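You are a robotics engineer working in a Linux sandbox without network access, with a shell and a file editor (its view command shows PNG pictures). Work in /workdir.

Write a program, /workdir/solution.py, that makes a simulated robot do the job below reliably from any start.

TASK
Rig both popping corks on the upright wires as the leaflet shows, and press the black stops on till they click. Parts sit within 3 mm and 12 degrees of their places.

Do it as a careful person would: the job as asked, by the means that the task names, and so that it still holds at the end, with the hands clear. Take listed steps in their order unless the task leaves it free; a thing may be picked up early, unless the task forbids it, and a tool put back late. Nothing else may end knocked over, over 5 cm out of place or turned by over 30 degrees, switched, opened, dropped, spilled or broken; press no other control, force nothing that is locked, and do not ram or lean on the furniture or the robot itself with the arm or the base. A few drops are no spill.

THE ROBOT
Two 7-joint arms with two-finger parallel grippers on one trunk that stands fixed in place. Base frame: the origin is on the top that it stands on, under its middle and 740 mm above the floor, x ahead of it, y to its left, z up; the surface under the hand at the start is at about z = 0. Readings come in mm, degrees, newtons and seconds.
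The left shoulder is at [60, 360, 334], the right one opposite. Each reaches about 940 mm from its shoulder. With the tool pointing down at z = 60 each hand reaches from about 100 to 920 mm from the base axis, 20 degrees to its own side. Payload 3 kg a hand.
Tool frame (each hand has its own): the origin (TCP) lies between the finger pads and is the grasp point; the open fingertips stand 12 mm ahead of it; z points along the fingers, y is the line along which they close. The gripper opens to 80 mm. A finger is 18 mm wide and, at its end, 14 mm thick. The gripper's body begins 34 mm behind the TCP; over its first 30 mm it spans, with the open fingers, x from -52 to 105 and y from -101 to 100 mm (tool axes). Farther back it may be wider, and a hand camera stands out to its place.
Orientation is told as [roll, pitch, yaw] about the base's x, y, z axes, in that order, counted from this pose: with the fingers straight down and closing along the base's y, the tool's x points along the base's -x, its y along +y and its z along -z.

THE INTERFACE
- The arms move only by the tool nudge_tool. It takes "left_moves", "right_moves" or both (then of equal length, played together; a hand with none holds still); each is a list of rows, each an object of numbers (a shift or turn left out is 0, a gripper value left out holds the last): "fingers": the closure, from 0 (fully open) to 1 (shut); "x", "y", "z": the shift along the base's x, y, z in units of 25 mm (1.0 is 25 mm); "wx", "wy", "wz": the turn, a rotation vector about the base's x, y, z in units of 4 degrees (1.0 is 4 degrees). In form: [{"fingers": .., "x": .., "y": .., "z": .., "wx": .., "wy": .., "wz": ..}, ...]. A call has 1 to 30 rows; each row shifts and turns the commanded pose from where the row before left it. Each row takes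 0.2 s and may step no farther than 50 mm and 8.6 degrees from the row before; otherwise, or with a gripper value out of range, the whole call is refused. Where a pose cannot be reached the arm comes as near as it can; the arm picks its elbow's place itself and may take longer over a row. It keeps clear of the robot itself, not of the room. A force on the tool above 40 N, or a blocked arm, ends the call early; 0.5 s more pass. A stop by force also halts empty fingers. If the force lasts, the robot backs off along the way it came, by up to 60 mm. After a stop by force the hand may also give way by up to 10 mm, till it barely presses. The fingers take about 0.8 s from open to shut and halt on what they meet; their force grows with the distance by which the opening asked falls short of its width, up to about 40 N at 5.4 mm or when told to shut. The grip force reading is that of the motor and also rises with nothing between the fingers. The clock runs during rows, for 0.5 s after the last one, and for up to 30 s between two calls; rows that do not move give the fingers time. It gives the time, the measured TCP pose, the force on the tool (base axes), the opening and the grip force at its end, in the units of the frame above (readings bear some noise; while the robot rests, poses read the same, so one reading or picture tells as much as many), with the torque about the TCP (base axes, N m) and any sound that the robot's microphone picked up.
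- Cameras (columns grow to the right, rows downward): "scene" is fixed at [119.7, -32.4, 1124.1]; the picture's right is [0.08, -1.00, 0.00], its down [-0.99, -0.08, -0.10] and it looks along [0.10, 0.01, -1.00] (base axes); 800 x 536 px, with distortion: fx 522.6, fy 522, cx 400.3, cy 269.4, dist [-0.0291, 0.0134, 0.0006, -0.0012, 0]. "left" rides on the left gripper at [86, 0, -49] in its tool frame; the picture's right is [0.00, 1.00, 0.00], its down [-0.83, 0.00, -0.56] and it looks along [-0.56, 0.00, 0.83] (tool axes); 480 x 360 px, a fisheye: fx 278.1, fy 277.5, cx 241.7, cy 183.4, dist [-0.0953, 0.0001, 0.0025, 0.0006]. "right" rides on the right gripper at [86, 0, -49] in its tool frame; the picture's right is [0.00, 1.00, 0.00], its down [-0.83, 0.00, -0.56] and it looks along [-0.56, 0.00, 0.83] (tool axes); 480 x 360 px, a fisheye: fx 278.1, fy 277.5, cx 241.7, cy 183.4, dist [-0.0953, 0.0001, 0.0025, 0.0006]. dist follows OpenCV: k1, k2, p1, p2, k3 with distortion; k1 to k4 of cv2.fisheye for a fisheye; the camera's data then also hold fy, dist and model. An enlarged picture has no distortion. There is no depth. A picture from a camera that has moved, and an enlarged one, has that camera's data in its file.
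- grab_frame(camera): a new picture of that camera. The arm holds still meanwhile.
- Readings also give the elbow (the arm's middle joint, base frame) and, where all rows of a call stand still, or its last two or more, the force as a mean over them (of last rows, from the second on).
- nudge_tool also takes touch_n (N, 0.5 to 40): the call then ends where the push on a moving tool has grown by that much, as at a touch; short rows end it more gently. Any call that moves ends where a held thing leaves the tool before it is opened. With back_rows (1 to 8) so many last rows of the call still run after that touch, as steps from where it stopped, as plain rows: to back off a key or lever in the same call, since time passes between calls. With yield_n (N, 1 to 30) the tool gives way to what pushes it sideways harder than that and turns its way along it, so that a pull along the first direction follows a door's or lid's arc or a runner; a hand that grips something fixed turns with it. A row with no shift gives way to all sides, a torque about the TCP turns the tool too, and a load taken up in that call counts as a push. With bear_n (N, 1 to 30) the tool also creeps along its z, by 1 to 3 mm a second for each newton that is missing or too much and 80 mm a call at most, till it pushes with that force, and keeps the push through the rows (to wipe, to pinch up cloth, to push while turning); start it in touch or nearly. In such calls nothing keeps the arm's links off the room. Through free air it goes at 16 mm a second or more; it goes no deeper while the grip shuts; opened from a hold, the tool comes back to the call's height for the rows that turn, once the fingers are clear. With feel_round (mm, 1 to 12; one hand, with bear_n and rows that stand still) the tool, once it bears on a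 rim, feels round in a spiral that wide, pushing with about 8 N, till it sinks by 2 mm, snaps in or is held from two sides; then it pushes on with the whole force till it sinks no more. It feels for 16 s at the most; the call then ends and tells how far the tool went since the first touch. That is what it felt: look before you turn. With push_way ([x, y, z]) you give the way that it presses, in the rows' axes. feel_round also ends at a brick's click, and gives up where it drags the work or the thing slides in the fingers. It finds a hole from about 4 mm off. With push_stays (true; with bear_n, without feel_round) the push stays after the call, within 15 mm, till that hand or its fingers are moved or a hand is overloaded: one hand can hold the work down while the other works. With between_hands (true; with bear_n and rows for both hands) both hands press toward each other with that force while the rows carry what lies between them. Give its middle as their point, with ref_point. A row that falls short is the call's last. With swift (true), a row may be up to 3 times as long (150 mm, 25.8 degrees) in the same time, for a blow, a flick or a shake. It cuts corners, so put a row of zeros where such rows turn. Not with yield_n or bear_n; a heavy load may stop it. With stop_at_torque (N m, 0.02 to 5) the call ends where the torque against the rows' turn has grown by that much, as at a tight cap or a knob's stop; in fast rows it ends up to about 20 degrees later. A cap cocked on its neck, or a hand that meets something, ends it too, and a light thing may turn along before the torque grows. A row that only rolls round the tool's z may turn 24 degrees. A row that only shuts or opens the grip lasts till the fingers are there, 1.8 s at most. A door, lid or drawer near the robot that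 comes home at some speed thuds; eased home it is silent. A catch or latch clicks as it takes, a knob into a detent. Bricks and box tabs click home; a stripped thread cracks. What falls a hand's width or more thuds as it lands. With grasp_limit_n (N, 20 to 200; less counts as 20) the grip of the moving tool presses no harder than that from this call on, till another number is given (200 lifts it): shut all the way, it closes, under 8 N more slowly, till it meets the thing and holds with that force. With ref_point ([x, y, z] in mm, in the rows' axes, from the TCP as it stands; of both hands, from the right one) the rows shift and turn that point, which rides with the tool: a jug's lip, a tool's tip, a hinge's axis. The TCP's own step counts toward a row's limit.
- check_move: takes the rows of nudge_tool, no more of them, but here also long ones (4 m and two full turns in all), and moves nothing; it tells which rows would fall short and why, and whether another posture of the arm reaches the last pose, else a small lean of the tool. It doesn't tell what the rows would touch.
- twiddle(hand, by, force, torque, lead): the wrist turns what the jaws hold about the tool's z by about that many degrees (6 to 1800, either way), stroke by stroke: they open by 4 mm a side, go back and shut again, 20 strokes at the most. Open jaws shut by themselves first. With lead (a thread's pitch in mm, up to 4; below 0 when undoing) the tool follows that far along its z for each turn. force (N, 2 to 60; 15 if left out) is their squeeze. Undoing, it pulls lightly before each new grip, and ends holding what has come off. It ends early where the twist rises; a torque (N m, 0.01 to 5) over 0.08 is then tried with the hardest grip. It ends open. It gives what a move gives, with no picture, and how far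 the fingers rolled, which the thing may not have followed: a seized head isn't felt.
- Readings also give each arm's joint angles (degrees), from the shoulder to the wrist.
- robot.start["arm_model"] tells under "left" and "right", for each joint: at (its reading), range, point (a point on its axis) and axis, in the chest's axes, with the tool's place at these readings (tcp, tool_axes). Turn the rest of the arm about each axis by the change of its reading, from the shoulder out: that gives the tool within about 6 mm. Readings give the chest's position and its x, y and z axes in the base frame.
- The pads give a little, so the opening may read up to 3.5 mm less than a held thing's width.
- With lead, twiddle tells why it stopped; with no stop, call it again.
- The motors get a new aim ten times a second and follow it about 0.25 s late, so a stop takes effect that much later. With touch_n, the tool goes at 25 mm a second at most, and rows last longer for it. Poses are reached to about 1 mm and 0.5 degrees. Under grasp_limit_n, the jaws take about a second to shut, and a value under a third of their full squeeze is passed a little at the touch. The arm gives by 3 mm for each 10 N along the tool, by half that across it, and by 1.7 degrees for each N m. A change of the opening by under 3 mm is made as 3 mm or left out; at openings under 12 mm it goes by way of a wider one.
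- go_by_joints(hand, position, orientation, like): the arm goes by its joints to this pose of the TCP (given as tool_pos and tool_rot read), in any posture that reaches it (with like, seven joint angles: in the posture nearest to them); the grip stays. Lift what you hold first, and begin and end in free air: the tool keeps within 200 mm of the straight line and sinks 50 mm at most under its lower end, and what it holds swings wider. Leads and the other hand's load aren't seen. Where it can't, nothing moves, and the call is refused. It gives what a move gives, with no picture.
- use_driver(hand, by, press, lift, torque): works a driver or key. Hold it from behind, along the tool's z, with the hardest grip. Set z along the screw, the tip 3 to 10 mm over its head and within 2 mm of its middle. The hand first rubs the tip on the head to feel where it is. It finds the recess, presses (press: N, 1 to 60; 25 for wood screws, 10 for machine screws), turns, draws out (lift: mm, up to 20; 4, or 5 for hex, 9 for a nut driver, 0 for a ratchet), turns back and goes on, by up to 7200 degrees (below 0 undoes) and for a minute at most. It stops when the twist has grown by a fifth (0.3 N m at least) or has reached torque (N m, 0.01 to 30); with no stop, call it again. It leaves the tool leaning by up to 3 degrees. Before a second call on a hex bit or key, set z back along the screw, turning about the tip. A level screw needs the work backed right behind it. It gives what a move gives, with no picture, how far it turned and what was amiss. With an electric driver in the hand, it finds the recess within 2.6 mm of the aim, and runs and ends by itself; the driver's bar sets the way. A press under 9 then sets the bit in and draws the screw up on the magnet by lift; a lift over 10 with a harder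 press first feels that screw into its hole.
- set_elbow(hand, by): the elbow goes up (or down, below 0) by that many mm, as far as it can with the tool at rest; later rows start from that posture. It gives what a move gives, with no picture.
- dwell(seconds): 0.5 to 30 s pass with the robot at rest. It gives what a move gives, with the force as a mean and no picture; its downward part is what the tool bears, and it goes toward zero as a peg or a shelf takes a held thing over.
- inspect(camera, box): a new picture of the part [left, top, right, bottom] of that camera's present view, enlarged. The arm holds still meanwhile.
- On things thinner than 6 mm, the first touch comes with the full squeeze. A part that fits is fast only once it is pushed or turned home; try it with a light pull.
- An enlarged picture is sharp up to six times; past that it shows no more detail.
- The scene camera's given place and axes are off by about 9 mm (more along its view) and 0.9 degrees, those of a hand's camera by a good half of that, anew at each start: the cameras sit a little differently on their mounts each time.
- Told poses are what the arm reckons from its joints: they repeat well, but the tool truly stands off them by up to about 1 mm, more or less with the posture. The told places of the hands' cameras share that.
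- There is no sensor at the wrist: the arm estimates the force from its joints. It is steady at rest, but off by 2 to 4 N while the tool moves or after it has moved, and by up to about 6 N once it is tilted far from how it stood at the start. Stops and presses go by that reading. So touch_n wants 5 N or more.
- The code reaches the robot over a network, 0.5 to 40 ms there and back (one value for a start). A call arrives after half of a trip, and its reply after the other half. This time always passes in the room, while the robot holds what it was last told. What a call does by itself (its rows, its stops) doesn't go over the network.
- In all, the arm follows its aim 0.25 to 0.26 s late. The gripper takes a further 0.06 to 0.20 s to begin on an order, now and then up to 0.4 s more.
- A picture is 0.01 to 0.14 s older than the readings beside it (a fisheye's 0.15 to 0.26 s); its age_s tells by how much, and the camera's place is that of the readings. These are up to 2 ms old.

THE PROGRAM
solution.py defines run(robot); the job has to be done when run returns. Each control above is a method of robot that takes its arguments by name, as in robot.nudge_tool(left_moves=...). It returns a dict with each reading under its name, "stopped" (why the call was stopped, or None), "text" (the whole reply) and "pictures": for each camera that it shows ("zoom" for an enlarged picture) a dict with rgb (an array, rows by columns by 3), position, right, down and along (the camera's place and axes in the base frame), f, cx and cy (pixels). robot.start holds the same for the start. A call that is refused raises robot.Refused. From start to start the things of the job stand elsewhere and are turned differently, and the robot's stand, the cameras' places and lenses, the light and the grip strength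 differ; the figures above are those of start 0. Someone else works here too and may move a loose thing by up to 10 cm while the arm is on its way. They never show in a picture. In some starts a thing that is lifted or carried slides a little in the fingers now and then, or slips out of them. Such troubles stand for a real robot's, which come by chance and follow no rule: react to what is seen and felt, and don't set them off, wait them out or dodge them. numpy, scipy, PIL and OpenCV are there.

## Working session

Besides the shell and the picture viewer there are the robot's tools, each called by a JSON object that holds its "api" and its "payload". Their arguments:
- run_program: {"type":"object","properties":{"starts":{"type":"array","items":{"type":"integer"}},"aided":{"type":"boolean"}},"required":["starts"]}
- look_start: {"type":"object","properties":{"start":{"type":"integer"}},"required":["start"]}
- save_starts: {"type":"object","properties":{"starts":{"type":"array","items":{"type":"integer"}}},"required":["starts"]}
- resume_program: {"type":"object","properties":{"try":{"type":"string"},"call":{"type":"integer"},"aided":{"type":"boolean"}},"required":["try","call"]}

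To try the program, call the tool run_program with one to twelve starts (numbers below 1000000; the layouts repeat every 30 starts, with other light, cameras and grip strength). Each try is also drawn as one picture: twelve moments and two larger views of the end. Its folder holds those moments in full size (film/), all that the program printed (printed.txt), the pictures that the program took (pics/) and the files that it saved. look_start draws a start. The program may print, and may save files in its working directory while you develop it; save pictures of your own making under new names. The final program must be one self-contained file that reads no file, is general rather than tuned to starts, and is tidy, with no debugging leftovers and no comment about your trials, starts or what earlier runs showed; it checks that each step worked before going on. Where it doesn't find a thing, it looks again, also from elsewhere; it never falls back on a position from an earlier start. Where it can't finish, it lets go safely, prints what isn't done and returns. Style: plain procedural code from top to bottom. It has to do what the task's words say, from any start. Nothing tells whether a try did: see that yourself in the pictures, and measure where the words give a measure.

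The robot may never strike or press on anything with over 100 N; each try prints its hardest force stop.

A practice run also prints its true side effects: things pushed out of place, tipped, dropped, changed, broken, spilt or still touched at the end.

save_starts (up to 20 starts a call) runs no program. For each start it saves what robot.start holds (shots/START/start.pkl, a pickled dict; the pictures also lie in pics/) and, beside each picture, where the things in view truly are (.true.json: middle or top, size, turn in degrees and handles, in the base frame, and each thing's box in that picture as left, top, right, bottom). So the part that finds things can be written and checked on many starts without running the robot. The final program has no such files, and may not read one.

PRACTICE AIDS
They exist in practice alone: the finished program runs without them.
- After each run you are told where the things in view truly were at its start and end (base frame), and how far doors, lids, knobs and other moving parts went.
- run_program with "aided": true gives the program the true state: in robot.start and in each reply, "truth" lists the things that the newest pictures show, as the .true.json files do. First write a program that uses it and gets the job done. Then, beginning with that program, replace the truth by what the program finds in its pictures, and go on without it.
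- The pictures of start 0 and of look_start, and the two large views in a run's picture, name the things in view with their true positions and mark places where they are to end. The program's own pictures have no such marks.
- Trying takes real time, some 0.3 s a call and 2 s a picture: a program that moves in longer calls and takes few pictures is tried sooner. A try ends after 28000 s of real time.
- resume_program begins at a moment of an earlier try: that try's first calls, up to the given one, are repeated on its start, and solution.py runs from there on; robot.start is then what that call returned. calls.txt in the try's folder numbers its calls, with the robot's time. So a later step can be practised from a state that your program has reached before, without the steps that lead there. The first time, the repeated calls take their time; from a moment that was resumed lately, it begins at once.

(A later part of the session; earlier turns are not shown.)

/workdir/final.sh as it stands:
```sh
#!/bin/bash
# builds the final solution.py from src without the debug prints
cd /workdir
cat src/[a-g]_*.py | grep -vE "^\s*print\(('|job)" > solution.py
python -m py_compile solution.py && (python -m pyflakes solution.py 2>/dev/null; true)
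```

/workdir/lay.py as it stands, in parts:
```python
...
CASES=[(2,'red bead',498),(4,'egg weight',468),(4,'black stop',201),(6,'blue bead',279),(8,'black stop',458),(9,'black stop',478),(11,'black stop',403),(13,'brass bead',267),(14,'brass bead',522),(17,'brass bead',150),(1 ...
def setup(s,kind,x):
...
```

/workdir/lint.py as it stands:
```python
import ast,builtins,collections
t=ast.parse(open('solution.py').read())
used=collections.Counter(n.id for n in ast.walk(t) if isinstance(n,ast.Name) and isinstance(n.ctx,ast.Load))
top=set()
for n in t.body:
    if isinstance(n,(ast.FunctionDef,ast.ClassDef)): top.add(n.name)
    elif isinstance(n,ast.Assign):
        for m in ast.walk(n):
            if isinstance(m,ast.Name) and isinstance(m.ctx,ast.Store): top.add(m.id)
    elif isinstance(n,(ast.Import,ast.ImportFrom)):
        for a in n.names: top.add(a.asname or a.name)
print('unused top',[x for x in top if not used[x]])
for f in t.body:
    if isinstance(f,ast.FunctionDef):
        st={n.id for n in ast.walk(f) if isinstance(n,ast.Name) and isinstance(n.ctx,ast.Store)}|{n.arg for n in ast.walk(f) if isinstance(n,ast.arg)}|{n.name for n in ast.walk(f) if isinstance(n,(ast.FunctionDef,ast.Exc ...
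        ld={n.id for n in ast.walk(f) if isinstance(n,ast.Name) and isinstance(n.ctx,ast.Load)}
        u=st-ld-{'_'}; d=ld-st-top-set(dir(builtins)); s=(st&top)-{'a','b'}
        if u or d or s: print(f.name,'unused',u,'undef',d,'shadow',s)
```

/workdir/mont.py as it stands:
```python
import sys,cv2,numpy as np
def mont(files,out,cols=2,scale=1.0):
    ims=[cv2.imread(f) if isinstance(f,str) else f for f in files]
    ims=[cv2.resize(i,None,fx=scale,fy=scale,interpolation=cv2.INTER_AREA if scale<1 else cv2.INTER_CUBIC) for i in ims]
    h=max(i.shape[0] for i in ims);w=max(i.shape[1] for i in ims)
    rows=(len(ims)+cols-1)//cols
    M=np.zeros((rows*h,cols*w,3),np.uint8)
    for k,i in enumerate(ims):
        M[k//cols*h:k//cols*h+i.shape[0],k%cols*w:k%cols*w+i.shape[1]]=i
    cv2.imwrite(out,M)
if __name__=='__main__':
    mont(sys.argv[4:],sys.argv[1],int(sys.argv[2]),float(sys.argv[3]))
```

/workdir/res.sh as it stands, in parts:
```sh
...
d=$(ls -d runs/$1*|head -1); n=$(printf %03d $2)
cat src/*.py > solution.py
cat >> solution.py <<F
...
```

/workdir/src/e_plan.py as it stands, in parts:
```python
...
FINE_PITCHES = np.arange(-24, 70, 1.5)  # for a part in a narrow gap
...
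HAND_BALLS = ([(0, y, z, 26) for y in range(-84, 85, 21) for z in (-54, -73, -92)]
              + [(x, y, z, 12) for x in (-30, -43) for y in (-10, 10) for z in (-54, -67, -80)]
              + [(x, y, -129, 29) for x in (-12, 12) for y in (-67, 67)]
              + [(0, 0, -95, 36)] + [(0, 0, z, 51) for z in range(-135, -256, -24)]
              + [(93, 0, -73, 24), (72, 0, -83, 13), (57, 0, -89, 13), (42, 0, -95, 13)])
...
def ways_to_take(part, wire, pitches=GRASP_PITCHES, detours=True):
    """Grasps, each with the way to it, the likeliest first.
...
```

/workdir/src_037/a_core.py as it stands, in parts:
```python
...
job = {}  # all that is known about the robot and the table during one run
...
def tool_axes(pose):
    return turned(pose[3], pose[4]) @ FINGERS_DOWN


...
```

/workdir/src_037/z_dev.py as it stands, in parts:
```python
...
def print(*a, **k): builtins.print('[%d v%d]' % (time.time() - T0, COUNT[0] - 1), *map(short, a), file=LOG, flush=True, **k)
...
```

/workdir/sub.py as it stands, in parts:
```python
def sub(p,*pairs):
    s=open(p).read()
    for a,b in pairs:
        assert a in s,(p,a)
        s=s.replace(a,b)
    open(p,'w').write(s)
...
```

View /workdir/runs/041_start1142/film.png

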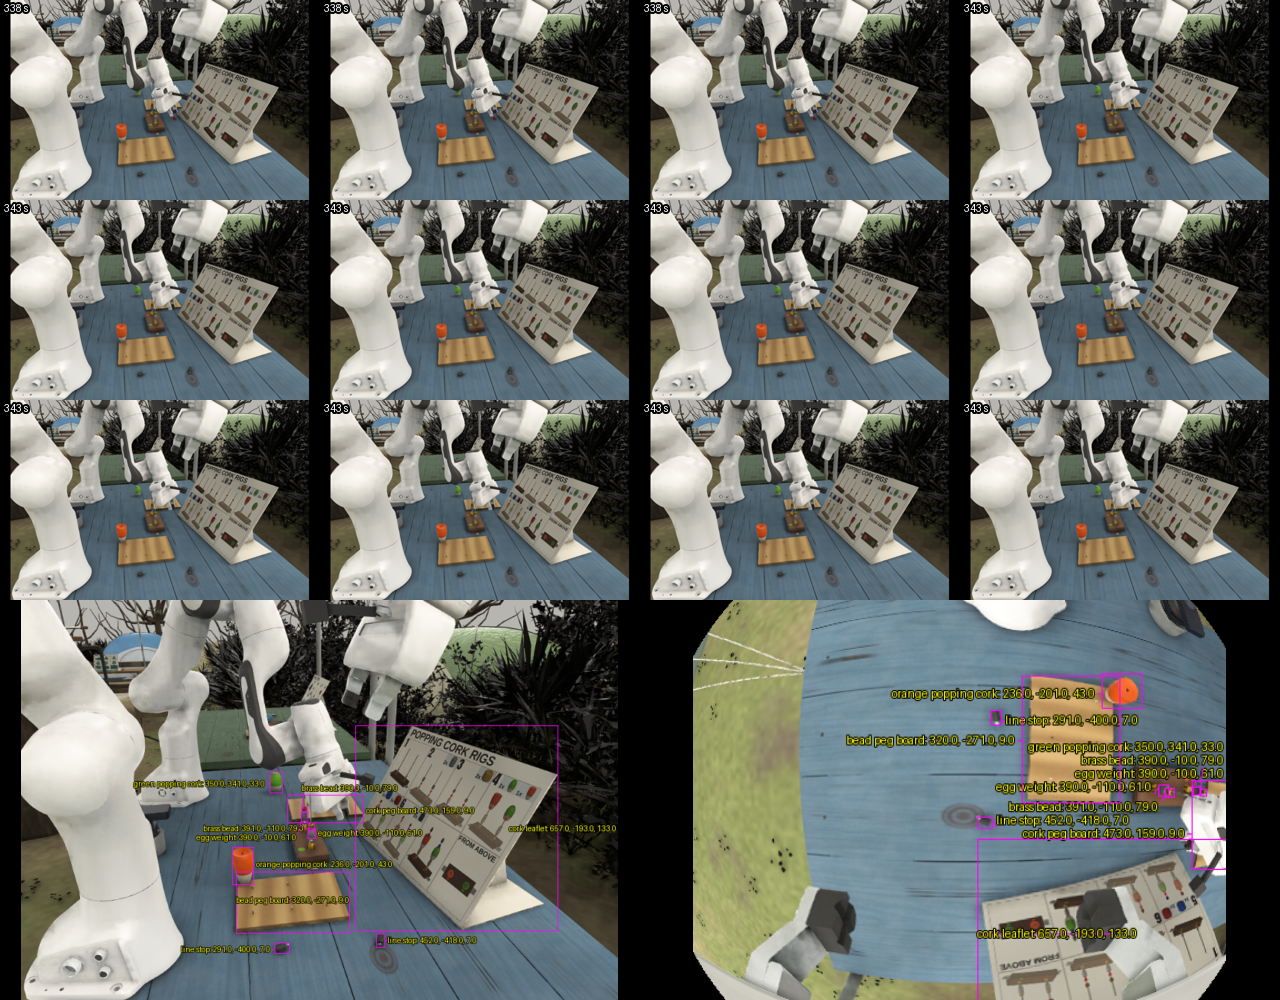

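```bash
cd /workdir && python - <<'EOF'
from PIL import Image
a=Image.open('runs/041_start1142/film/11_343s.png'); print(a.size)
w,h=a.size
b=a.crop((int(w*.33),int(h*.1),int(w*.68),int(h*.72))); b=b.resize((b.width*3,b.height*3),Image.LANCZOS)
s=Image.open('runs/041_start1142/pics/315_scene.png'); print(s.size)
s=s.crop((300,0,520,220)).resize((660,660),Image.LANCZOS)
m=Image.new('RGB',(b.width+660,max(b.height,660))); m.paste(b,(0,0)); m.paste(s,(b.width,0)); m.save('v/knock.png'); print(m.size)
EOF
cat off.py | head -80
```

```text
(640, 400)
(800, 536)
(1332, 744)
import pickle,glob,time,os
from mont import mont
import numpy as np
np.set_printoptions(suppress=True, precision=2, linewidth=200)
for f in sorted(glob.glob('src/[a-y]_*.py')): exec(compile(open(f).read(),f,'exec'))
STARTS=[3,8,9,12,13,14,15,18,21,29]
def data(s,run='010'):
    D=pickle.load(open(f'runs/{run}_start{s}/data.pkl','rb'))
    job.clear()
    for h in SIDE: job[h]={'mount':np.zeros(6)}
    return D
def draw(view,edges,scale=1,crop=None,col=(255,0,255)):
    im=view['rgb'][...,::-1].copy();p,n,w=edges;o=np.zeros(2)
    if crop:
        c=p[w>0].mean(0);o=np.clip(np.round(c-crop/2),0,480-crop).astype(int);im=im[o[1]:o[1]+crop,o[0]:o[0]+crop]
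    im=cv2.resize(im,None,fx=scale,fy=scale,interpolation=cv2.INTER_CUBIC)
    for q in p[w>0]: cv2.circle(im,tuple(np.round(((q-o+.5)*scale-.5)*16).astype(int)),12,col,-1,cv2.LINE_AA,4)
    return im
def cal(s):
    D=data(s);M,X=pickle.load(open('v/mounts.pkl','rb'))[s]
    for h in SIDE: job[h]['mount']=M[h]
    for h in SIDE:
        T=np.concatenate([tones_of(v['rgb'][::4,::4],0).reshape(-1,3) for v in D['views'] if v['hand']==h and v['by']=='tile'][2:4]);w=T[:,:2].sum(1)
        job[h]['cast']=np.r_[np.median(T[w<np.percentile(w,60),:2],0)-[-.19,-.12],0]
    for v in D['views']: v['camera']=camera_of(v);v['tones']=tones_of(v['rgb'],job[v['hand']]['cast'])
    D['stand']=X;D['things']=list(D['truth'].values());D['tiles']=[v for v in D['views'] if v['by']=='tile']
    return D
def kname(n): return {'line stop':'black stop','green popping cork':'green cork','orange popping cork':'orange cork'}.get(n,n)
class Fake: pass
def fake(s):
    r=Fake();r.start=pickle.load(open(f'shots/{s}/start.pkl','rb'));begin(r);job['reply']=dict(r.start)
    job.update(stand=np.array([390,0,0.]),leaflet=np.array([900,0,0.]),wires=[],parts=[],boards=[])
    for h in SIDE: job[h]['rest']=state_of(h)[1]
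    for h in SIDE:
        st=follow(h,state_of(h),[np.array([400,SIDE[h]*450,400,0,25.])],np.array([[0,0,0,0.]]),[]) 
        job[h]['rest']=st[1];setstate(h,st)
def setstate(h,st): job[h]['pose']=st[0];job['reply'][h+'_joint angles']=st[1]
def load(run,n):
    d=glob.glob(f'runs/{run}*' if isinstance(run,str) else 'runs/%03d_*'%run)[0]
    v=pickle.load(open(f'{d}/views/{n:03d}.pkl','rb'))
    job.clear();job.update(v['job']);job['reply']={h+'_joint angles':v['angles'][h] for h in SIDE}
    v['tones']=tones_of(v['rgb'],v['cast']);return v
def show(ims,cols=4,name='v/x.png'):
    ims=[i['rgb'][...,::-1] if isinstance(i,dict) else i for i in ims]
    h=max(i.shape[0] for i in ims);w=max(i.shape[1] for i in ims);cols=min(cols,len(ims));rows=-(-len(ims)//cols)
    out=np.zeros((rows*h,cols*w,3),np.uint8)
    for k,i in enumerate(ims): out[k//cols*h:k//cols*h+i.shape[0],k%cols*w:k%cols*w+i.shape[1]]=i
    cv2.imwrite(name,out)
def views_by(run,*names):
    d=glob.glob(f'runs/{run}*' if isinstance(run,str) else 'runs/%03d_*'%run)[0]
    for f in sorted(glob.glob(d+'/views/*.pkl')):
        n=int(f[-7:-4])
        if pickle.load(open(f,'rb'))['by'] in names: yield n,load(run,n)
def nearest(v): return min(job['parts'],key=lambda p:np.linalg.norm(p['middle']-v['point']))
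```

View /workdir/v/knock.png

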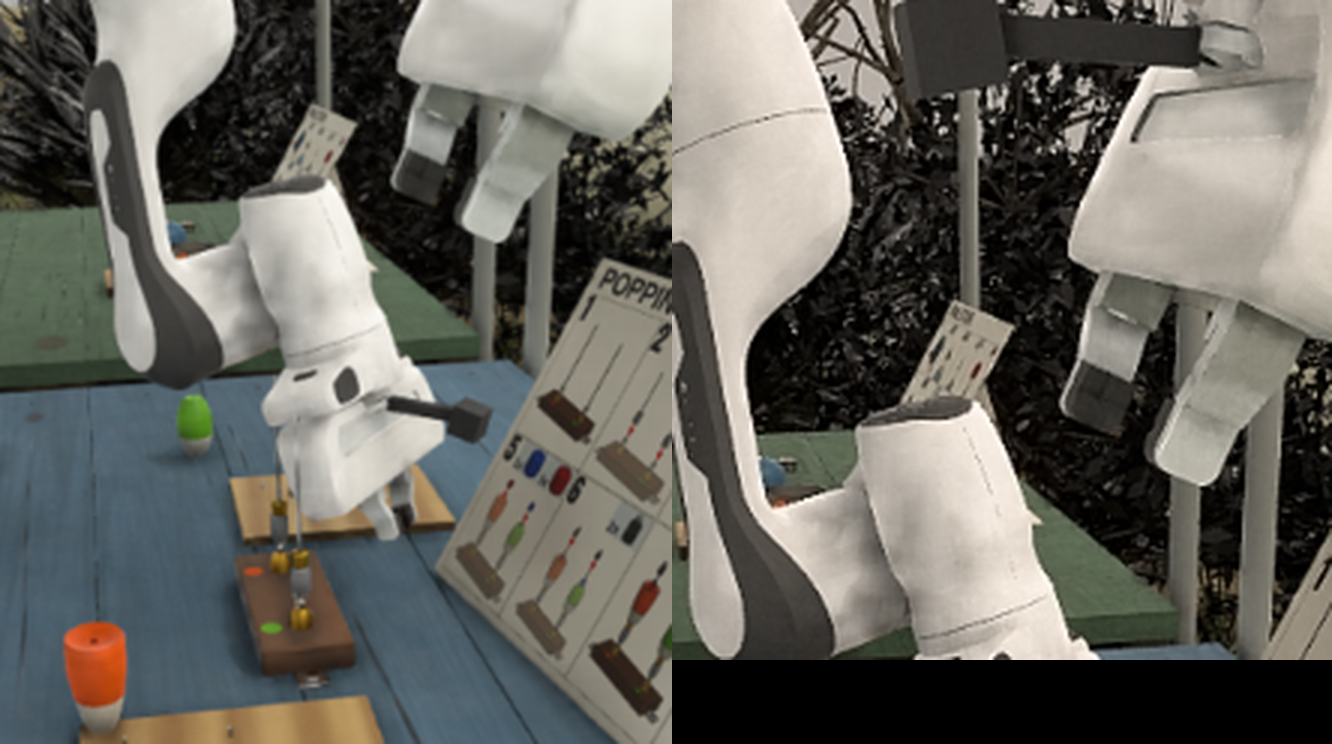

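```bash
cd /workdir && cat lay.py; echo ------; cat t46.py; echo ------; cat t47.py; echo -----; cat sub.py; cat > t48.py <<'EOF'
from off import *
pose=np.array([483.2,-29.8,68.8,140.1,20.9])
for w in ([390,-10],[390,-110]):
    for z in (192,180,165,150,130):
        p=(np.r_[w,z]-pose[:3])@tool_axes(pose)
        B=np.array(HAND_BALLS,float); d=np.linalg.norm(B[:,:3]-p,axis=1)-B[:,3]
        print(w,z,p,round(d.min(),1),B[d.argmin()])
EOF
OMP_NUM_THREADS=1 python t48.py; nproc
```

```text
exec(open('off.py').read())
import json
def layout(s):
    d={}
    for c in ['scene','left','right']:
        for t in json.load(open(f'shots/{s}/pics/000_{c}.true.json'))['things']: d[(t['name'],tuple(t['centre']))]=t
    fake(s);job['parts']=[];job['boards']=[];job['stand']=None
    for t in d.values():
        k=kname(t['name']);c=np.array(t['centre'],float)
        if k in KINDS:
            if t['tilt']<30: ax=UP;c[2]=KINDS[k]['half']+t['foot_top_z'][0]
            else: ax=turned(t['yaw']+90*('bead' in k),KINDS[k]['tilt'])[:,2]
            job['parts'].append({'kind':k,'middle':c,'axis':ax,'score':1})
        elif 'leaflet' in k: job['leaflet']=np.r_[(c-94*heading(t['yaw']+90))[:2],t['yaw']+90]
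        elif 'board' in k: job['boards'].append(np.r_[c[:2],t['yaw']+90])
        elif 'stand' in k: job['stand']=np.r_[c[:2],0]
        else: print('?',t)
    return d
import sys
ST=pickle.load(open('v/stands.pkl','rb'))
def full(s):
    layout(s);job['stand']=np.r_[ST[s],0.]
    for p in job['parts']:
        if upright(p): p['middle'][2]=KINDS[p['kind']]['half']+10*(p['middle'][2]>KINDS[p['kind']]['half']+5)
    job['boards']=[b for b in job['boards']]
    job['wires']=[{'foot':f,'parts':[],'clicked':False} for f in placed(job['stand'],WIRES_ON_STAND)]
    for p in job['parts']:
        if p['middle'][2]-(KINDS[p['kind']]['half'] if upright(p) else KINDS[p['kind']]['radius'])>6 and support_under(p['middle'])==0:
            for off in ([0,0],[60,0],[-60,0],[0,50],[0,-50],[60,50],[60,-50],[-60,50],[-60,-50]):
                b=np.r_[p['middle'][:2]+off,0]
                if not any(covers(b,BOARD_HALF+12,q['middle']) and q['middle'][2]-(KINDS[q['kind']]['half'] if upright(q) else KINDS[q['kind']]['radius'])<6 for q in job['parts']): break
            job['boards'].append(b)
CASES=[(2,'red bead',498),(4,'egg weight',468),(4,'black stop',201),(6,'blue bead',279),(8,'black stop',458),(9,'black stop',478),(11,'black stop',403),(13,'brass bead',267),(14,'brass bead',522),(17,'brass bead',150),(18,'brass bead',385),(18,'orange cork',83),(21,'red bead',199),(21,'blue bead',422),(23,'egg weight',510),(26,'blue bead',332),(27,'brass bead',535),(29,'blue bead',394)]
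def setup(s,kind,x):
    full(s)
    part=[p for p in job['parts'] if p['kind']==kind and abs(p['middle'][0]-x)<2][0]
    for step in STEPS:
        if kind in step:
            if step[0]!=kind: job['wires'][0]['parts'].append(on_wire(job['wires'][0],step[0]));job['parts']=[p for p in job['parts'] if p['kind']!=step[0]]
            break
        for w,k in zip(job['wires'],step): w['parts'].append(on_wire(w,k));job['parts']=[p for p in job['parts'] if p['kind']!=k]
    return part
def plan_img(part,pose=None,balls=None):
    x,y=np.meshgrid(np.arange(220,-220,-1.),np.arange(220,-220,-1.),indexing='ij');S=all_solids()[1:]
    im=np.full((440,440,3),255,np.uint8)
    for z,c in ((5,(200,220,240)),(17,(120,160,200)),(60,(0,160,0)),(150,(200,100,0)),(260,(0,0,0))):
        P=np.dstack([x+part['middle'][0],y+part['middle'][1],np.full_like(x,z)]);g=gaps(P,S)
        cs,_=cv2.findContours((g<.6).astype(np.uint8),cv2.RETR_LIST,cv2.CHAIN_APPROX_NONE);cv2.drawContours(im,cs,-1,c,1)
    if pose is not None:
        for b in balls:
            q=pose[:3]+tool_axes(pose)@b[:3]-part['middle']
            if b[2]>-140: cv2.circle(im,(int(220-q[1]),int(220-q[0])),int(b[3]),(0,0,255),1)
    return im
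------
exec(open('lay.py').read())
rng=np.random.default_rng(int(sys.argv[1]))
def tell(part):
    for name,P in (('c',GRASP_PITCHES),('FINE',FINE_PITCHES)):
        g,w=next(ways_to_take(part,job['wires'][0],P),(None,None))
        if g:
            need=next(s for s in (-12,-8,-4,0,2,4,6,8) if way_to_pick(part,g,s)[0])
            return '%s %s%s room %.1f slack %d'%(name,g['hand'][0],g['pose'][3:].round(),g['room'],need)
    return 'NONE'
for k in range(7):
    part=setup(2,'red bead',498)
    d=np.r_[rng.normal(0,1.3,2),0];job['stand']=job['stand']+d
    for w in job['wires']:
        w['foot']=w['foot']+d
        for p in w['parts']: p['middle']=p['middle']+d
    job['leaflet']=job['leaflet']+rng.normal(0,1,3)*[2.5,4,.6];part['middle']=part['middle']+np.r_[rng.normal(0,1,2),0]
    a=tell(part)
    for w in job['wires']: w['parts']=w['parts'][:2]
    print(a,'|| no corks:',tell(part),flush=True)
------
exec(open('lay.py').read())
for s in range(int(sys.argv[1]),30,2):
    full(s);t=time.time()
    for step in STEPS[:2]:
        for w,k in zip(job['wires'],step): w['parts'].append(on_wire(w,k));job['parts']=[p for p in job['parts'] if p['kind']!=k]
    f=[(p['kind'],p['middle'][:2]) for p in job['parts'] if hemmed_in(p)]
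    print(s,'%.0fs'%(time.time()-t),*f,end='; ',flush=True)
if sys.argv[1]=='0':
    v=load('038_start1112',89)
    job['reply'].update({h+'_joint angles':job[h]['rest'] for h in SIDE})
    part={'kind':'red bead','middle':np.array([498.5,-40.3,7]),'axis':UP,'score':1.2};job['parts'].append(part)
    for w in job['wires']: w['parts']=w['parts'][:2]
    print('\n1112',hemmed_in(part),[(g["hand"],g["pose"][3:],g["room"],[s for s in (0,2,4,6,8) if way_to_pick(part,g,s)[0]][0]) for g,w in itertools.islice(ways_to_take(part,job["wires"][0]),4)])
-----
def sub(p,*pairs):
    s=open(p).read()
    for a,b in pairs:
        assert a in s,(p,a)
        s=s.replace(a,b)
    open(p,'w').write(s)
def cut(p,a,b,new):
    s=open(p).read();i=s.index(a);j=s.index(b,i+1) if b else len(s)
    open(p,'w').write(s[:i]+new+s[j:])
[390, -10] 192 [ -34.71   44.59 -145.13] 6.4 [   0.    0. -135.   51.]
[390, -10] 180 [ -38.99   44.59 -133.92] 6.4 [ -12.   67. -129.   29.]
[390, -10] 165 [ -44.34   44.59 -119.91] 11.4 [ -12.   67. -129.   29.]
[390, -10] 150 [ -49.69   44.59 -105.89] 20.6 [ -12.   67. -129.   29.]
[390, -10] 130 [-56.83  44.59 -87.21] 25.9 [-43.  10. -80.  12.]
[390, -110] 192 [  25.21  121.31 -122.25] 27.3 [  12.   67. -129.   29.]
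[390, -110] 180 [  20.93  121.31 -111.04] 20.8 [  0.  84. -92.  26.]
[390, -110] 165 [ 15.58 121.31 -97.03] 14.7 [  0.  84. -92.  26.]
[390, -110] 150 [ 10.23 121.31 -83.01] 13.7 [  0.  84. -92.  26.]
[390, -110] 130 [  3.1  121.31 -64.33] 12.4 [  0.  84. -73.  26.]
2
```

```bash
cd /workdir && grep -n "for y in (-67, 67)" src/*.py && python - <<'EOF'
from sub import sub
import glob
f=[p for p in glob.glob('src/*.py') if 'for y in (-67, 67)' in open(p).read()][0]
sub(f,("for y in (-67, 67)]","for y in (-67, -40, 40, 67)]"))
EOF
export OMP_NUM_THREADS=1; python t48.py | head -3; (timeout 560 python t46.py 1 > v/t46a.txt 2>&1 &) ; timeout 560 python t46.py 2 > v/t46b.txt 2>&1; sleep 5; cat v/t46a.txt v/t46b.txt
```

```text
src/e_plan.py:16:              + [(x, y, -129, 29) for x in (-12, 12) for y in (-67, 67)]
[390, -10] 192 [ -34.71   44.59 -145.13] -0.8 [ -12.   40. -129.   29.]
[390, -10] 180 [ -38.99   44.59 -133.92] -1.2 [ -12.   40. -129.   29.]
[390, -10] 165 [ -44.34   44.59 -119.91] 4.9 [ -12.   40. -129.   29.]
FINE l[5. 9.] room 1.1 slack 8 || no corks: c l[-225.   21.] room 4.0 slack 0
FINE l[10. 12.] room 0.8 slack 0 || no corks: c l[-225.   21.] room 4.9 slack 0
c l[-210.   14.] room 1.7 slack 8 || no corks: c l[-225.   21.] room 5.2 slack 0
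c r[10. 14.] room 2.3 slack 0 || no corks: c r[-25.  14.] room 3.2 slack -4
c r[10. 14.] room 1.0 slack 0 || no corks: c l[-225.   21.] room 6.2 slack -12
FINE l[-210.   18.] room 0.9 slack 0 || no corks: c l[-220.   21.] room 4.4 slack 0
FINE l[10. 12.] room 0.7 slack 0 || no corks: c l[-210.   14.] room 5.1 slack 4
c l[-205.   14.] room 0.7 slack 6 || no corks: c l[-225.   21.] room 4.2 slack 0
c l[-210.   14.] room 1.3 slack 8 || no corks: c l[-220.   21.] room 3.7 slack 0
c l[-210.   14.] room 4.8 slack 6 || no corks: c l[-220.   21.] room 5.6 slack -12
c l[-210.   14.] room 3.1 slack 6 || no corks: c l[-225.   21.] room 6.2 slack -12
c l[-210.   14.] room 2.7 slack 8 || no corks: c l[-220.   21.] room 3.5 slack 0
```

```bash
cd /workdir && grep -n "for y in (-67" src/*.py && cat > t49.py <<'EOF'
exec(open('lay.py').read())
for s,kind,x in CASES[int(sys.argv[1])::2]:
    part=setup(s,kind,x);t=time.time()
    g,w=next(itertools.chain(ways_to_take(part,job['wires'][0]),ways_to_take(part,job['wires'][0],FINE_PITCHES)),(None,None))
    print(s,kind,x,'NONE' if g is None else '%s %s room %.1f square %s'%(g['hand'],g['pose'][3:].round(),g['room'],g['square']),'%.0fs'%(time.time()-t),flush=True)
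EOF
export OMP_NUM_THREADS=1; (timeout 280 python t49.py 0 > v/t49a.txt 2>&1; timeout 280 python t47.py 0 > v/t47a.txt 2>&1) & timeout 280 python t49.py 1 > v/t49b.txt 2>&1; timeout 280 python t47.py 1 > v/t47b.txt 2>&1; wait; cat v/t49a.txt v/t49b.txt; cat v/t47a.txt; echo; cat v/t47b.txt
```

```text
src/e_plan.py:16:              + [(x, y, -129, 29) for x in (-12, 12) for y in (-67, -40, 40, 67)]
2 red bead 498 left [-210.   14.] room 1.9 square True 3s
4 black stop 201 right [-7. 46.] room 5.6 square True 3s
8 black stop 458 right [-35.  21.] room 5.1 square False 1s
11 black stop 403 left [-177.  -25.] room 6.2 square False 0s
14 brass bead 522 right [  0. -12.] room 6.0 square True 1s
18 brass bead 385 left [ 0. 14.] room 1.2 square True 2s
21 red bead 199 right [ 0. 40.] room 5.9 square True 2s
23 egg weight 510 left [-20.   7.] room 5.7 square True 2s
27 brass bead 535 right [20. 14.] room 6.0 square True 1s
4 egg weight 468 right [20. 21.] room 3.9 square True 1s
6 blue bead 279 left [ 15. -25.] room 6.2 square True 2s
9 black stop 478 left [-27.  30.] room 5.2 square True 1s
13 brass bead 267 left [10. 21.] room 6.2 square True 1s
17 brass bead 150 right [20. 46.] room 5.6 square True 2s
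18 orange cork 83 left [-30.  70.] room 6.5 square True 1s
21 blue bead 422 left [-128.  -12.] room 3.2 square True 1s
26 blue bead 332 right [ 15. -25.] room 6.2 square True 1s
29 blue bead 394 left [-147.  -25.] room 4.3 square True 1s
0 5s; 2 5s ('red bead', array([498., -41.])); 4 8s; 6 5s; 8 4s; 10 2s; 12 7s; 14 7s; 16 4s; 18 13s; 20 5s; 22 4s; 24 5s; 26 4s; 28 4s; 
1112 True [('right', array([195.,  21.]), np.float64(4.407255453454468), 8), ('right', array([200.,  21.]), np.float64(2.8095598761241547), 4), ('left', array([-225.,   21.]), np.float64(4.185337575149866), 4), ('left', array([-220.,   21.]), np.float64(3.066744287903454), 6)]

1 5s; 3 6s; 5 6s; 7 6s; 9 4s; 11 5s; 13 5s; 15 6s; 17 5s; 19 4s; 21 4s; 23 6s; 25 5s; 27 5s; 29 8s; 
```

```bash
cd /workdir && ./final.sh && python lint.py | grep -v shadow; diff solution.py solution_040.py.bak; cp solution.py solution_042.py.bak; awk 'length>120' solution.py | wc -l; grep -n "truth\|open(\|pickle" solution.py; md5sum solution.py
```

```text
unused top ['run']
703c703
<               + [(x, y, -129, 29) for x in (-12, 12) for y in (-67, -40, 40, 67)]
---
>               + [(x, y, -129, 29) for x in (-12, 12) for y in (-67, 67)]
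0
338623001246a423799ac434bcc0e38c  solution.py
```

{"api": "run_program", "payload": {"starts": [3002,3034,3068,3101,3138,3171,3209,3212,3246,3283,3317,3356]}}

```text
start 3002: the program ran to its end; ended at 765 s after 557 calls; force stops 0; side effects: none; picture: runs/042_start3002/film.png
truly, at the start (base frame, mm): egg weight middle [456.0, -82.0, 11.0], turned -60.0 degrees; brass bead middle [449.0, -175.0, 7.0], turned 8.0 degrees; orange popping cork middle [236.0, -201.0, 43.0], turned -34.0 degrees; red bead middle [498.0, -41.0, 7.0], turned -103.0 degrees; egg weight middle [383.0, 180.0, 21.0], turned 109.0 degrees; brass bead middle [305.0, -62.0, 7.0], turned -69.0 degrees; green popping cork middle [350.0, 341.0, 33.0], turned -111.0 degrees; blue bead middle [434.0, 173.0, 17.0], turned -82.0 degrees; line stop middle [291.0, -400.0, 7.0], turned 13.0 degrees; line stop middle [452.0, -418.0, 7.0], turned -114.0 degrees; cork leaflet middle [657.0, -193.0, 133.0], turned -80.0 degrees
truly, at the end (base frame, mm): egg weight middle [391.0, -110.0, 61.0], turned -51.0 degrees; brass bead middle [390.0, -110.0, 79.0], turned -7.0 degrees; orange popping cork middle [391.0, -11.0, 118.0], turned -39.0 degrees; red bead middle [390.0, -10.0, 158.0], turned -23.0 degrees; egg weight middle [390.0, -11.0, 61.0], turned 115.0 degrees; brass bead middle [390.0, -10.0, 79.0], turned -66.0 degrees; green popping cork middle [391.0, -110.0, 118.0], turned -104.0 degrees; blue bead middle [391.0, -110.0, 158.0], turned -84.0 degrees; line stop middle [390.0, -10.0, 193.0], turned -153.0 degrees; line stop middle [390.0, -110.0, 193.0], turned -45.0 degrees; bead peg board middle [320.0, -271.0, 9.0], turned -92.0 degrees
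The black stop: it is no longer in its place.
The wire by the orange dot is rigged.
The wire by the green dot is rigged.

start 3034: the program ran to its end; ended at 816 s after 561 calls; force stops 0; side effects: none; picture: runs/042_start3034/film.png
truly, at the start (base frame, mm): egg weight middle [210.0, 235.0, 21.0], turned -63.0 degrees; brass bead middle [191.0, -111.0, 7.0], turned -106.0 degrees; orange popping cork middle [475.0, -274.0, 43.0], turned 90.0 degrees; red bead middle [175.0, -260.0, 7.0], turned -173.0 degrees; egg weight middle [468.0, -17.0, 11.0], turned -121.0 degrees; brass bead middle [321.0, 154.0, 17.0], turned -3.0 degrees; green popping cork middle [441.0, 196.0, 33.0], turned 37.0 degrees; blue bead middle [258.0, 146.0, 17.0], turned 55.0 degrees; line stop middle [458.0, -324.0, 17.0], turned -112.0 degrees; line stop middle [201.0, -341.0, 7.0], turned -7.0 degrees; cork leaflet middle [617.0, -17.0, 133.0], turned -95.0 degrees; bead peg board middle [384.0, -272.0, 9.0], turned -89.0 degrees
truly, at the end (base frame, mm): egg weight middle [390.0, -11.0, 61.0], turned -58.0 degrees; orange popping cork middle [389.0, -10.0, 118.0], turned 86.0 degrees; red bead middle [390.0, -9.0, 158.0], turned 179.0 degrees; egg weight middle [390.0, -110.0, 61.0], turned -98.0 degrees; brass bead middle [391.0, -10.0, 79.0], turned 4.0 degrees; green popping cork middle [390.0, -111.0, 118.0], turned 40.0 degrees; blue bead middle [390.0, -109.0, 158.0], turned 68.0 degrees; line stop middle [390.0, -10.0, 193.0], turned -82.0 degrees; line stop middle [390.0, -110.0, 193.0], turned 133.0 degrees; bead peg board middle [374.0, -288.0, 9.0], turned -91.0 degrees
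The egg weight: it is no longer in its place.
The black stop: it has to be taken anew to reach the wire.
The wire by the orange dot is rigged.
The wire by the green dot is rigged.

start 3068: the program ran to its end; ended at 999 s after 683 calls; force stops 0; side effects: none; picture: runs/042_start3068/film.png
truly, at the start (base frame, mm): egg weight middle [150.0, 141.0, 11.0], turned -34.0 degrees; brass bead middle [236.0, -189.0, 7.0], turned -13.0 degrees; orange popping cork middle [337.0, -82.0, 33.0], turned -9.0 degrees; red bead middle [199.0, -6.0, 7.0], turned -170.0 degrees; egg weight middle [517.0, 67.0, 11.0], turned -160.0 degrees; brass bead middle [281.0, 13.0, 7.0], turned -92.0 degrees; green popping cork middle [441.0, 76.0, 20.0], turned 22.0 degrees; blue bead middle [431.0, 297.0, 7.0], turned 113.0 degrees; line stop middle [458.0, -100.0, 7.0], turned 61.0 degrees; line stop middle [394.0, -408.0, 17.0], turned -76.0 degrees; cork leaflet middle [653.0, -123.0, 133.0], turned -87.0 degrees; cork peg board middle [380.0, 175.0, 9.0], turned -90.0 degrees
truly, at the end (base frame, mm): egg weight middle [389.0, -10.0, 61.0], turned -39.0 degrees; brass bead middle [391.0, -110.0, 79.0], turned 39.0 degrees; orange popping cork middle [391.0, -10.0, 118.0], turned -73.0 degrees; red bead middle [391.0, -10.0, 158.0], turned -178.0 degrees; egg weight middle [390.0, -110.0, 61.0], turned -139.0 degrees; brass bead middle [390.0, -10.0, 79.0], turned -85.0 degrees; green popping cork middle [390.0, -111.0, 118.0], turned 157.0 degrees; blue bead middle [390.0, -110.0, 158.0], turned 118.0 degrees; line stop middle [390.0, -10.0, 193.0], turned -42.0 degrees; line stop middle [390.0, -110.0, 193.0], turned -45.0 degrees; bead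 peg board middle [395.0, -315.0, 9.0], turned -127.0 degrees
The orange cork: it is no longer in its place.
The orange cork: it slipped out of the fingers.
The green cork: it has to be taken anew to reach the wire.
The black stop: it has to be taken anew to reach the wire.
The wire by the orange dot is rigged.
The wire by the green dot is rigged.

start 3101: the program ran to its end; ended at 734 s after 524 calls; force stops 0; side effects: none; picture: runs/042_start3101/film.png
truly, at the start (base frame, mm): egg weight middle [381.0, 214.0, 21.0], turned -115.0 degrees; brass bead middle [274.0, -114.0, 7.0], turned -129.0 degrees; orange popping cork middle [392.0, -214.0, 43.0], turned 96.0 degrees; red bead middle [267.0, -155.0, 17.0], turned -113.0 degrees; egg weight middle [220.0, -24.0, 11.0], turned -115.0 degrees; brass bead middle [272.0, 195.0, 17.0], turned -144.0 degrees; green popping cork middle [316.0, 424.0, 33.0], turned 101.0 degrees; blue bead middle [383.0, 270.0, 17.0], turned -97.0 degrees; line stop middle [493.0, -89.0, 7.0], turned -142.0 degrees; line stop middle [403.0, 55.0, 7.0], turned 93.0 degrees; cork leaflet middle [635.0, 19.0, 133.0], turned -91.0 degrees; bead peg board middle [313.0, -223.0, 9.0], turned -87.0 degrees; cork peg board middle [292.0, 225.0, 9.0], turned -52.0 degrees
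truly, at the end (base frame, mm): egg weight middle [340.0, 90.0, 61.0], turned -111.0 degrees; brass bead middle [340.0, -10.0, 79.0], turned -143.0 degrees; orange popping cork middle [340.0, 89.0, 118.0], turned 82.0 degrees; red bead middle [340.0, 90.0, 158.0], turned -89.0 degrees; egg weight middle [341.0, -10.0, 61.0], turned -126.0 degrees; brass bead middle [341.0, 90.0, 79.0], turned -124.0 degrees; green popping cork middle [340.0, -10.0, 118.0], turned 105.0 degrees; blue bead middle [339.0, -10.0, 158.0], turned -154.0 degrees; line stop middle [340.0, -10.0, 193.0], turned 21.0 degrees; line stop middle [340.0, 90.0, 193.0], turned 69.0 degrees
The black stop: it has to be taken anew to reach the wire.
The wire by the orange dot is rigged.
The wire by the green dot is rigged.

start 3138: the program ran to its end; ended at 909 s after 624 calls; force stops 0; side effects: none; picture: runs/042_start3138/film.png
truly, at the start (base frame, mm): egg weight middle [202.0, 23.0, 11.0], turned 128.0 degrees; brass bead middle [132.0, 3.0, 7.0], turned 163.0 degrees; orange popping cork middle [83.0, -16.0, 33.0], turned -107.0 degrees; red bead middle [222.0, -86.0, 7.0], turned 7.0 degrees; egg weight middle [325.0, 268.0, 21.0], turned 30.0 degrees; brass bead middle [385.0, 61.0, 7.0], turned 173.0 degrees; green popping cork middle [260.0, 155.0, 33.0], turned 64.0 degrees; blue bead middle [152.0, 147.0, 7.0], turned 28.0 degrees; line stop middle [209.0, -272.0, 17.0], turned -180.0 degrees; line stop middle [165.0, 34.0, 7.0], turned 83.0 degrees; cork leaflet middle [522.0, 39.0, 133.0], turned -88.0 degrees; cork peg board middle [257.0, 313.0, 9.0], turned -64.0 degrees
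truly, at the end (base frame, mm): egg weight middle [290.0, -10.0, 61.0], turned 137.0 degrees; orange popping cork middle [290.0, 90.0, 118.0], turned -28.0 degrees; red bead middle [290.0, 91.0, 158.0], turned 76.0 degrees; egg weight middle [291.0, 90.0, 61.0], turned 38.0 degrees; brass bead middle [290.0, -10.0, 79.0], turned 51.0 degrees; green popping cork middle [290.0, -9.0, 118.0], turned 4.0 degrees; blue bead middle [291.0, -10.0, 158.0], turned 96.0 degrees; line stop middle [290.0, -10.0, 193.0], turned -85.0 degrees; line stop middle [290.0, 90.0, 193.0], turned -65.0 degrees; cork peg board middle [257.0, 313.0, 9.0], turned -64.0 degrees
The brass bead: it slipped out of the fingers.
The black stop: it has to be taken anew to reach the wire.
The wire by the orange dot is rigged.
The wire by the green dot is rigged.

start 3171: the program ran to its end; ended at 792 s after 563 calls; force stops 0; side effects: none; picture: runs/042_start3171/film.png
truly, at the start (base frame, mm): egg weight middle [531.0, 243.0, 11.0], turned 62.0 degrees; brass bead middle [401.0, -480.0, 7.0], turned -11.0 degrees; orange popping cork middle [289.0, -231.0, 43.0], turned -178.0 degrees; red bead middle [199.0, -369.0, 7.0], turned -153.0 degrees; egg weight middle [189.0, 136.0, 11.0], turned -25.0 degrees; brass bead middle [212.0, -28.0, 7.0], turned 156.0 degrees; green popping cork middle [366.0, 189.0, 43.0], turned 152.0 degrees; blue bead middle [422.0, 40.0, 6.0], turned -32.0 degrees; line stop middle [473.0, -56.0, 7.0], turned 130.0 degrees; line stop middle [519.0, -210.0, 7.0], turned -18.0 degrees; cork leaflet middle [689.0, -185.0, 133.0], turned -88.0 degrees; cork peg board middle [393.0, 158.0, 9.0], turned -87.0 degrees; bead peg board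 middle [376.0, -283.0, 9.0], turned -89.0 degrees
truly, at the end (base frame, mm): egg weight middle [390.0, -11.0, 61.0], turned 66.0 degrees; brass bead middle [390.0, -110.0, 79.0], turned -5.0 degrees; orange popping cork middle [391.0, -10.0, 118.0], turned 178.0 degrees; red bead middle [390.0, -9.0, 158.0], turned -138.0 degrees; egg weight middle [390.0, -110.0, 61.0], turned -22.0 degrees; brass bead middle [390.0, -10.0, 79.0], turned 153.0 degrees; green popping cork middle [390.0, -110.0, 118.0], turned 107.0 degrees; blue bead middle [390.0, -110.0, 158.0], turned -67.0 degrees; line stop middle [390.0, -10.0, 193.0], turned 87.0 degrees; line stop middle [390.0, -110.0, 193.0], turned -47.0 degrees; bead peg board middle [376.0, -283.0, 9.0], turned -89.0 degrees
The black stop: it has to be taken anew to reach the wire.
The black stop: it didn't come between the fingers.
The wire by the orange dot is rigged.
The wire by the green dot is rigged.

start 3209: the program ran to its end; ended at 812 s after 558 calls; force stops 0; side effects: none; picture: runs/042_start3209/film.png
truly, at the start (base frame, mm): egg weight middle [230.0, 143.0, 11.0], turned 14.0 degrees; brass bead middle [178.0, 128.0, 7.0], turned 37.0 degrees; orange popping cork middle [225.0, 33.0, 33.0], turned 126.0 degrees; red bead middle [218.0, -298.0, 7.0], turned -138.0 degrees; egg weight middle [415.0, -56.0, 11.0], turned -168.0 degrees; brass bead middle [475.0, 223.0, 7.0], turned -117.0 degrees; green popping cork middle [315.0, 380.0, 33.0], turned 38.0 degrees; blue bead middle [394.0, 122.0, 6.0], turned -45.0 degrees; line stop middle [182.0, -247.0, 7.0], turned -166.0 degrees; line stop middle [272.0, -22.0, 7.0], turned -121.0 degrees; cork leaflet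 middle [643.0, 140.0, 133.0], turned -90.0 degrees; cork peg board middle [352.0, 244.0, 9.0], turned -90.0 degrees
truly, at the end (base frame, mm): egg weight middle [340.0, 90.0, 61.0], turned 48.0 degrees; orange popping cork middle [340.0, 89.0, 118.0], turned 124.0 degrees; red bead middle [340.0, 90.0, 158.0], turned -141.0 degrees; egg weight middle [340.0, -10.0, 61.0], turned -178.0 degrees; brass bead middle [340.0, 90.0, 79.0], turned -116.0 degrees; green popping cork middle [340.0, -11.0, 118.0], turned 45.0 degrees; blue bead middle [340.0, -10.0, 158.0], turned 52.0 degrees; line stop middle [340.0, -10.0, 193.0], turned -1.0 degrees; line stop middle [340.0, 90.0, 193.0], turned 48.0 degrees; cork peg board middle [352.0, 244.0, 9.0], turned -90.0 degrees
The black stop: it has to be taken anew to reach the wire.
The black stop: it has to be taken anew to reach the wire.
The wire by the orange dot is rigged.
The wire by the green dot is rigged.

start 3212: the program ran to its end; ended at 733 s after 526 calls; force stops 0; side effects: none; picture: runs/042_start3212/film.png
truly, at the start (base frame, mm): egg weight middle [456.0, -82.0, 11.0], turned -60.0 degrees; brass bead middle [449.0, -175.0, 7.0], turned 8.0 degrees; orange popping cork middle [236.0, -201.0, 43.0], turned -34.0 degrees; red bead middle [498.0, -41.0, 7.0], turned -103.0 degrees; egg weight middle [383.0, 180.0, 21.0], turned 109.0 degrees; brass bead middle [305.0, -62.0, 7.0], turned -69.0 degrees; green popping cork middle [350.0, 341.0, 33.0], turned -111.0 degrees; blue bead middle [434.0, 173.0, 17.0], turned -82.0 degrees; line stop middle [291.0, -400.0, 7.0], turned 13.0 degrees; line stop middle [452.0, -418.0, 7.0], turned -114.0 degrees; cork leaflet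 middle [657.0, -193.0, 133.0], turned -80.0 degrees; bead peg board middle [320.0, -271.0, 9.0], turned -91.0 degrees; cork peg board middle [473.0, 159.0, 9.0], turned -91.0 degrees
truly, at the end (base frame, mm): egg weight middle [390.0, -110.0, 61.0], turned -51.0 degrees; brass bead middle [391.0, -110.0, 79.0], turned -5.0 degrees; orange popping cork middle [391.0, -10.0, 118.0], turned -39.0 degrees; red bead middle [390.0, -11.0, 158.0], turned -16.0 degrees; egg weight middle [390.0, -10.0, 61.0], turned 110.0 degrees; brass bead middle [390.0, -10.0, 79.0], turned -13.0 degrees; green popping cork middle [391.0, -109.0, 118.0], turned -104.0 degrees; blue bead middle [390.0, -109.0, 158.0], turned -84.0 degrees; line stop middle [390.0, -10.0, 193.0], turned 30.0 degrees; line stop middle [390.0, -110.0, 193.0], turned -45.0 degrees; bead peg board middle [320.0, -271.0, 9.0], turned -91.0 degrees
The wire by the orange dot is rigged.
The wire by the green dot is rigged.

start 3246: the program ran to its end; ended at 897 s after 640 calls; force stops 0; side effects: none; picture: runs/042_start3246/film.png
truly, at the start (base frame, mm): egg weight middle [339.0, 204.0, 21.0], turned -111.0 degrees; brass bead middle [114.0, -80.0, 7.0], turned -144.0 degrees; orange popping cork middle [442.0, -8.0, 33.0], turned 100.0 degrees; red bead middle [504.0, -208.0, 7.0], turned 167.0 degrees; egg weight middle [227.0, -81.0, 11.0], turned -47.0 degrees; brass bead middle [481.0, -65.0, 7.0], turned 95.0 degrees; green popping cork middle [398.0, 387.0, 33.0], turned -166.0 degrees; blue bead middle [279.0, 73.0, 7.0], turned -110.0 degrees; line stop middle [274.0, 124.0, 7.0], turned 54.0 degrees; line stop middle [432.0, -332.0, 7.0], turned 141.0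 degrees; cork leaflet middle [624.0, 83.0, 133.0], turned -96.0 degrees; cork peg board middle [355.0, 245.0, 9.0], turned -94.0 degrees; bead peg board middle [330.0, -195.0, 9.0], turned -90.0 degrees
truly, at the end (base frame, mm): egg weight middle [341.0, 90.0, 61.0], turned -127.0 degrees; brass bead middle [340.0, 90.0, 79.0], turned -136.0 degrees; orange popping cork middle [340.0, 90.0, 118.0], turned 94.0 degrees; red bead middle [340.0, 90.0, 158.0], turned 173.0 degrees; egg weight middle [340.0, -11.0, 61.0], turned 1.0 degrees; brass bead middle [340.0, -11.0, 79.0], turned -38.0 degrees; green popping cork middle [340.0, -11.0, 118.0], turned -153.0 degrees; blue bead middle [340.0, -9.0, 158.0], turned 17.0 degrees; line stop middle [340.0, 90.0, 193.0], turned 146.0 degrees; line stop middle [340.0, -10.0, 193.0], turned -45.0 degrees; cork peg board middle [355.0, 245.0, 9.0], turned -94.0 degrees
The brass bead: it slipped out of the fingers.
The black stop: it has to be taken anew to reach the wire.
The wire by the orange dot is rigged.
The wire by the green dot is rigged.

start 3283: the program ran to its end; ended at 705 s after 499 calls; force stops 0; side effects: none; picture: runs/042_start3283/film.png
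truly, at the start (base frame, mm): egg weight middle [448.0, 289.0, 7.0], turned 117.0 degrees; brass bead middle [228.0, 22.0, 7.0], turned -77.0 degrees; orange popping cork middle [242.0, -43.0, 33.0], turned -77.0 degrees; red bead middle [234.0, -320.0, 7.0], turned -90.0 degrees; egg weight middle [292.0, 276.0, 21.0], turned 72.0 degrees; brass bead middle [267.0, 14.0, 7.0], turned -171.0 degrees; green popping cork middle [350.0, 184.0, 33.0], turned 102.0 degrees; blue bead middle [454.0, 39.0, 7.0], turned 27.0 degrees; line stop middle [424.0, -79.0, 7.0], turned 59.0 degrees; line stop middle [457.0, -27.0, 7.0], turned -68.0 degrees; cork leaflet middle [638.0, -42.0, 133.0], turned -90.0 degrees; cork peg board middle [317.0, 274.0, 9.0], turned -63.0 degrees; bead peg board middle [380.0, -195.0, 9.0], turned -90.0 degrees
truly, at the end (base frame, mm): egg weight middle [390.0, 89.0, 61.0], turned -171.0 degrees; brass bead middle [390.0, 91.0, 79.0], turned -161.0 degrees; orange popping cork middle [391.0, 90.0, 118.0], turned -81.0 degrees; red bead middle [390.0, 90.0, 158.0], turned -99.0 degrees; egg weight middle [391.0, -10.0, 61.0], turned 77.0 degrees; brass bead middle [391.0, -10.0, 79.0], turned 166.0 degrees; green popping cork middle [390.0, -11.0, 118.0], turned 53.0 degrees; blue bead middle [390.0, -10.0, 158.0], turned 12.0 degrees; line stop middle [390.0, -10.0, 193.0], turned -110.0 degrees; line stop middle [390.0, 90.0, 193.0], turned 19.0 degrees; cork peg board middle [317.0, 274.0, 9.0], turned -63.0 degrees
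The wire by the orange dot is rigged.
The wire by the green dot is rigged.

start 3317: the program ran to its end; ended at 731 s after 510 calls; force stops 0; side effects: none; picture: runs/042_start3317/film.png
truly, at the start (base frame, mm): egg weight middle [188.0, 80.0, 11.0], turned 142.0 degrees; brass bead middle [150.0, -267.0, 7.0], turned -27.0 degrees; orange popping cork middle [328.0, -162.0, 43.0], turned 170.0 degrees; red bead middle [368.0, -26.0, 7.0], turned 126.0 degrees; egg weight middle [229.0, 333.0, 21.0], turned -31.0 degrees; brass bead middle [183.0, 401.0, 7.0], turned -119.0 degrees; green popping cork middle [374.0, 322.0, 43.0], turned 142.0 degrees; blue bead middle [141.0, 220.0, 7.0], turned 128.0 degrees; line stop middle [128.0, -131.0, 7.0], turned -75.0 degrees; line stop middle [141.0, 61.0, 7.0], turned 26.0 degrees; cork leaflet middle [539.0, 54.0, 133.0], turned -80.0 degrees; cork peg board middle [280.0, 275.0, 9.0], turned -90.0 degrees
truly, at the end (base frame, mm): egg weight middle [290.0, -10.0, 61.0], turned 142.0 degrees; brass bead middle [290.0, -10.0, 79.0], turned -126.0 degrees; orange popping cork middle [291.0, 91.0, 118.0], turned 166.0 degrees; red bead middle [290.0, 91.0, 158.0], turned 134.0 degrees; egg weight middle [290.0, 90.0, 61.0], turned -37.0 degrees; brass bead middle [290.0, 90.0, 79.0], turned -85.0 degrees; green popping cork middle [290.0, -10.0, 118.0], turned 147.0 degrees; blue bead middle [290.0, -10.0, 158.0], turned 141.0 degrees; line stop middle [290.0, -10.0, 193.0], turned -44.0 degrees; line stop middle [290.0, 90.0, 193.0], turned -12.0 degrees; cork peg board middle [280.0, 275.0, 9.0], turned -90.0 degrees
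The wire by the orange dot is rigged.
The wire by the green dot is rigged.

start 3356: the program ran to its end; ended at 735 s after 521 calls; force stops 0; side effects: none; picture: runs/042_start3356/film.png
truly, at the start (base frame, mm): egg weight middle [278.0, 18.0, 11.0], turned -175.0 degrees; brass bead middle [208.0, -37.0, 7.0], turned 88.0 degrees; orange popping cork middle [594.0, -221.0, 33.0], turned -78.0 degrees; red bead middle [281.0, -142.0, 7.0], turned -144.0 degrees; egg weight middle [430.0, 83.0, 21.0], turned -48.0 degrees; brass bead middle [506.0, -152.0, 7.0], turned 53.0 degrees; green popping cork middle [474.0, 303.0, 33.0], turned 26.0 degrees; blue bead middle [332.0, -10.0, 7.0], turned 81.0 degrees; line stop middle [128.0, -106.0, 7.0], turned 113.0 degrees; line stop middle [468.0, -36.0, 7.0], turned -133.0 degrees; cork leaflet middle [677.0, 69.0, 133.0], turned -85.0 degrees; cork peg board middle [415.0, 152.0, 9.0], turned -102.0 degrees; bead peg board middle [380.0, -295.0, 9.0], turned -90.0 degrees
truly, at the end (base frame, mm): egg weight middle [390.0, -111.0, 61.0], turned -82.0 degrees; brass bead middle [391.0, -10.0, 79.0], turned 65.0 degrees; orange popping cork middle [390.0, -11.0, 118.0], turned -81.0 degrees; red bead middle [390.0, -11.0, 158.0], turned -144.0 degrees; egg weight middle [390.0, -11.0, 61.0], turned -38.0 degrees; brass bead middle [390.0, -110.0, 79.0], turned 62.0 degrees; green popping cork middle [390.0, -111.0, 118.0], turned 31.0 degrees; blue bead middle [390.0, -110.0, 158.0], turned 66.0 degrees; line stop middle [390.0, -110.0, 193.0], turned 15.0 degrees; line stop middle [390.0, -10.0, 193.0], turned 116.0 degrees; bead peg board middle [380.0, -295.0, 9.0], turned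 -90.0 degrees
The black stop: it has to be taken anew to reach the wire.
The wire by the orange dot is rigged.
The wire by the green dot is rigged.
```

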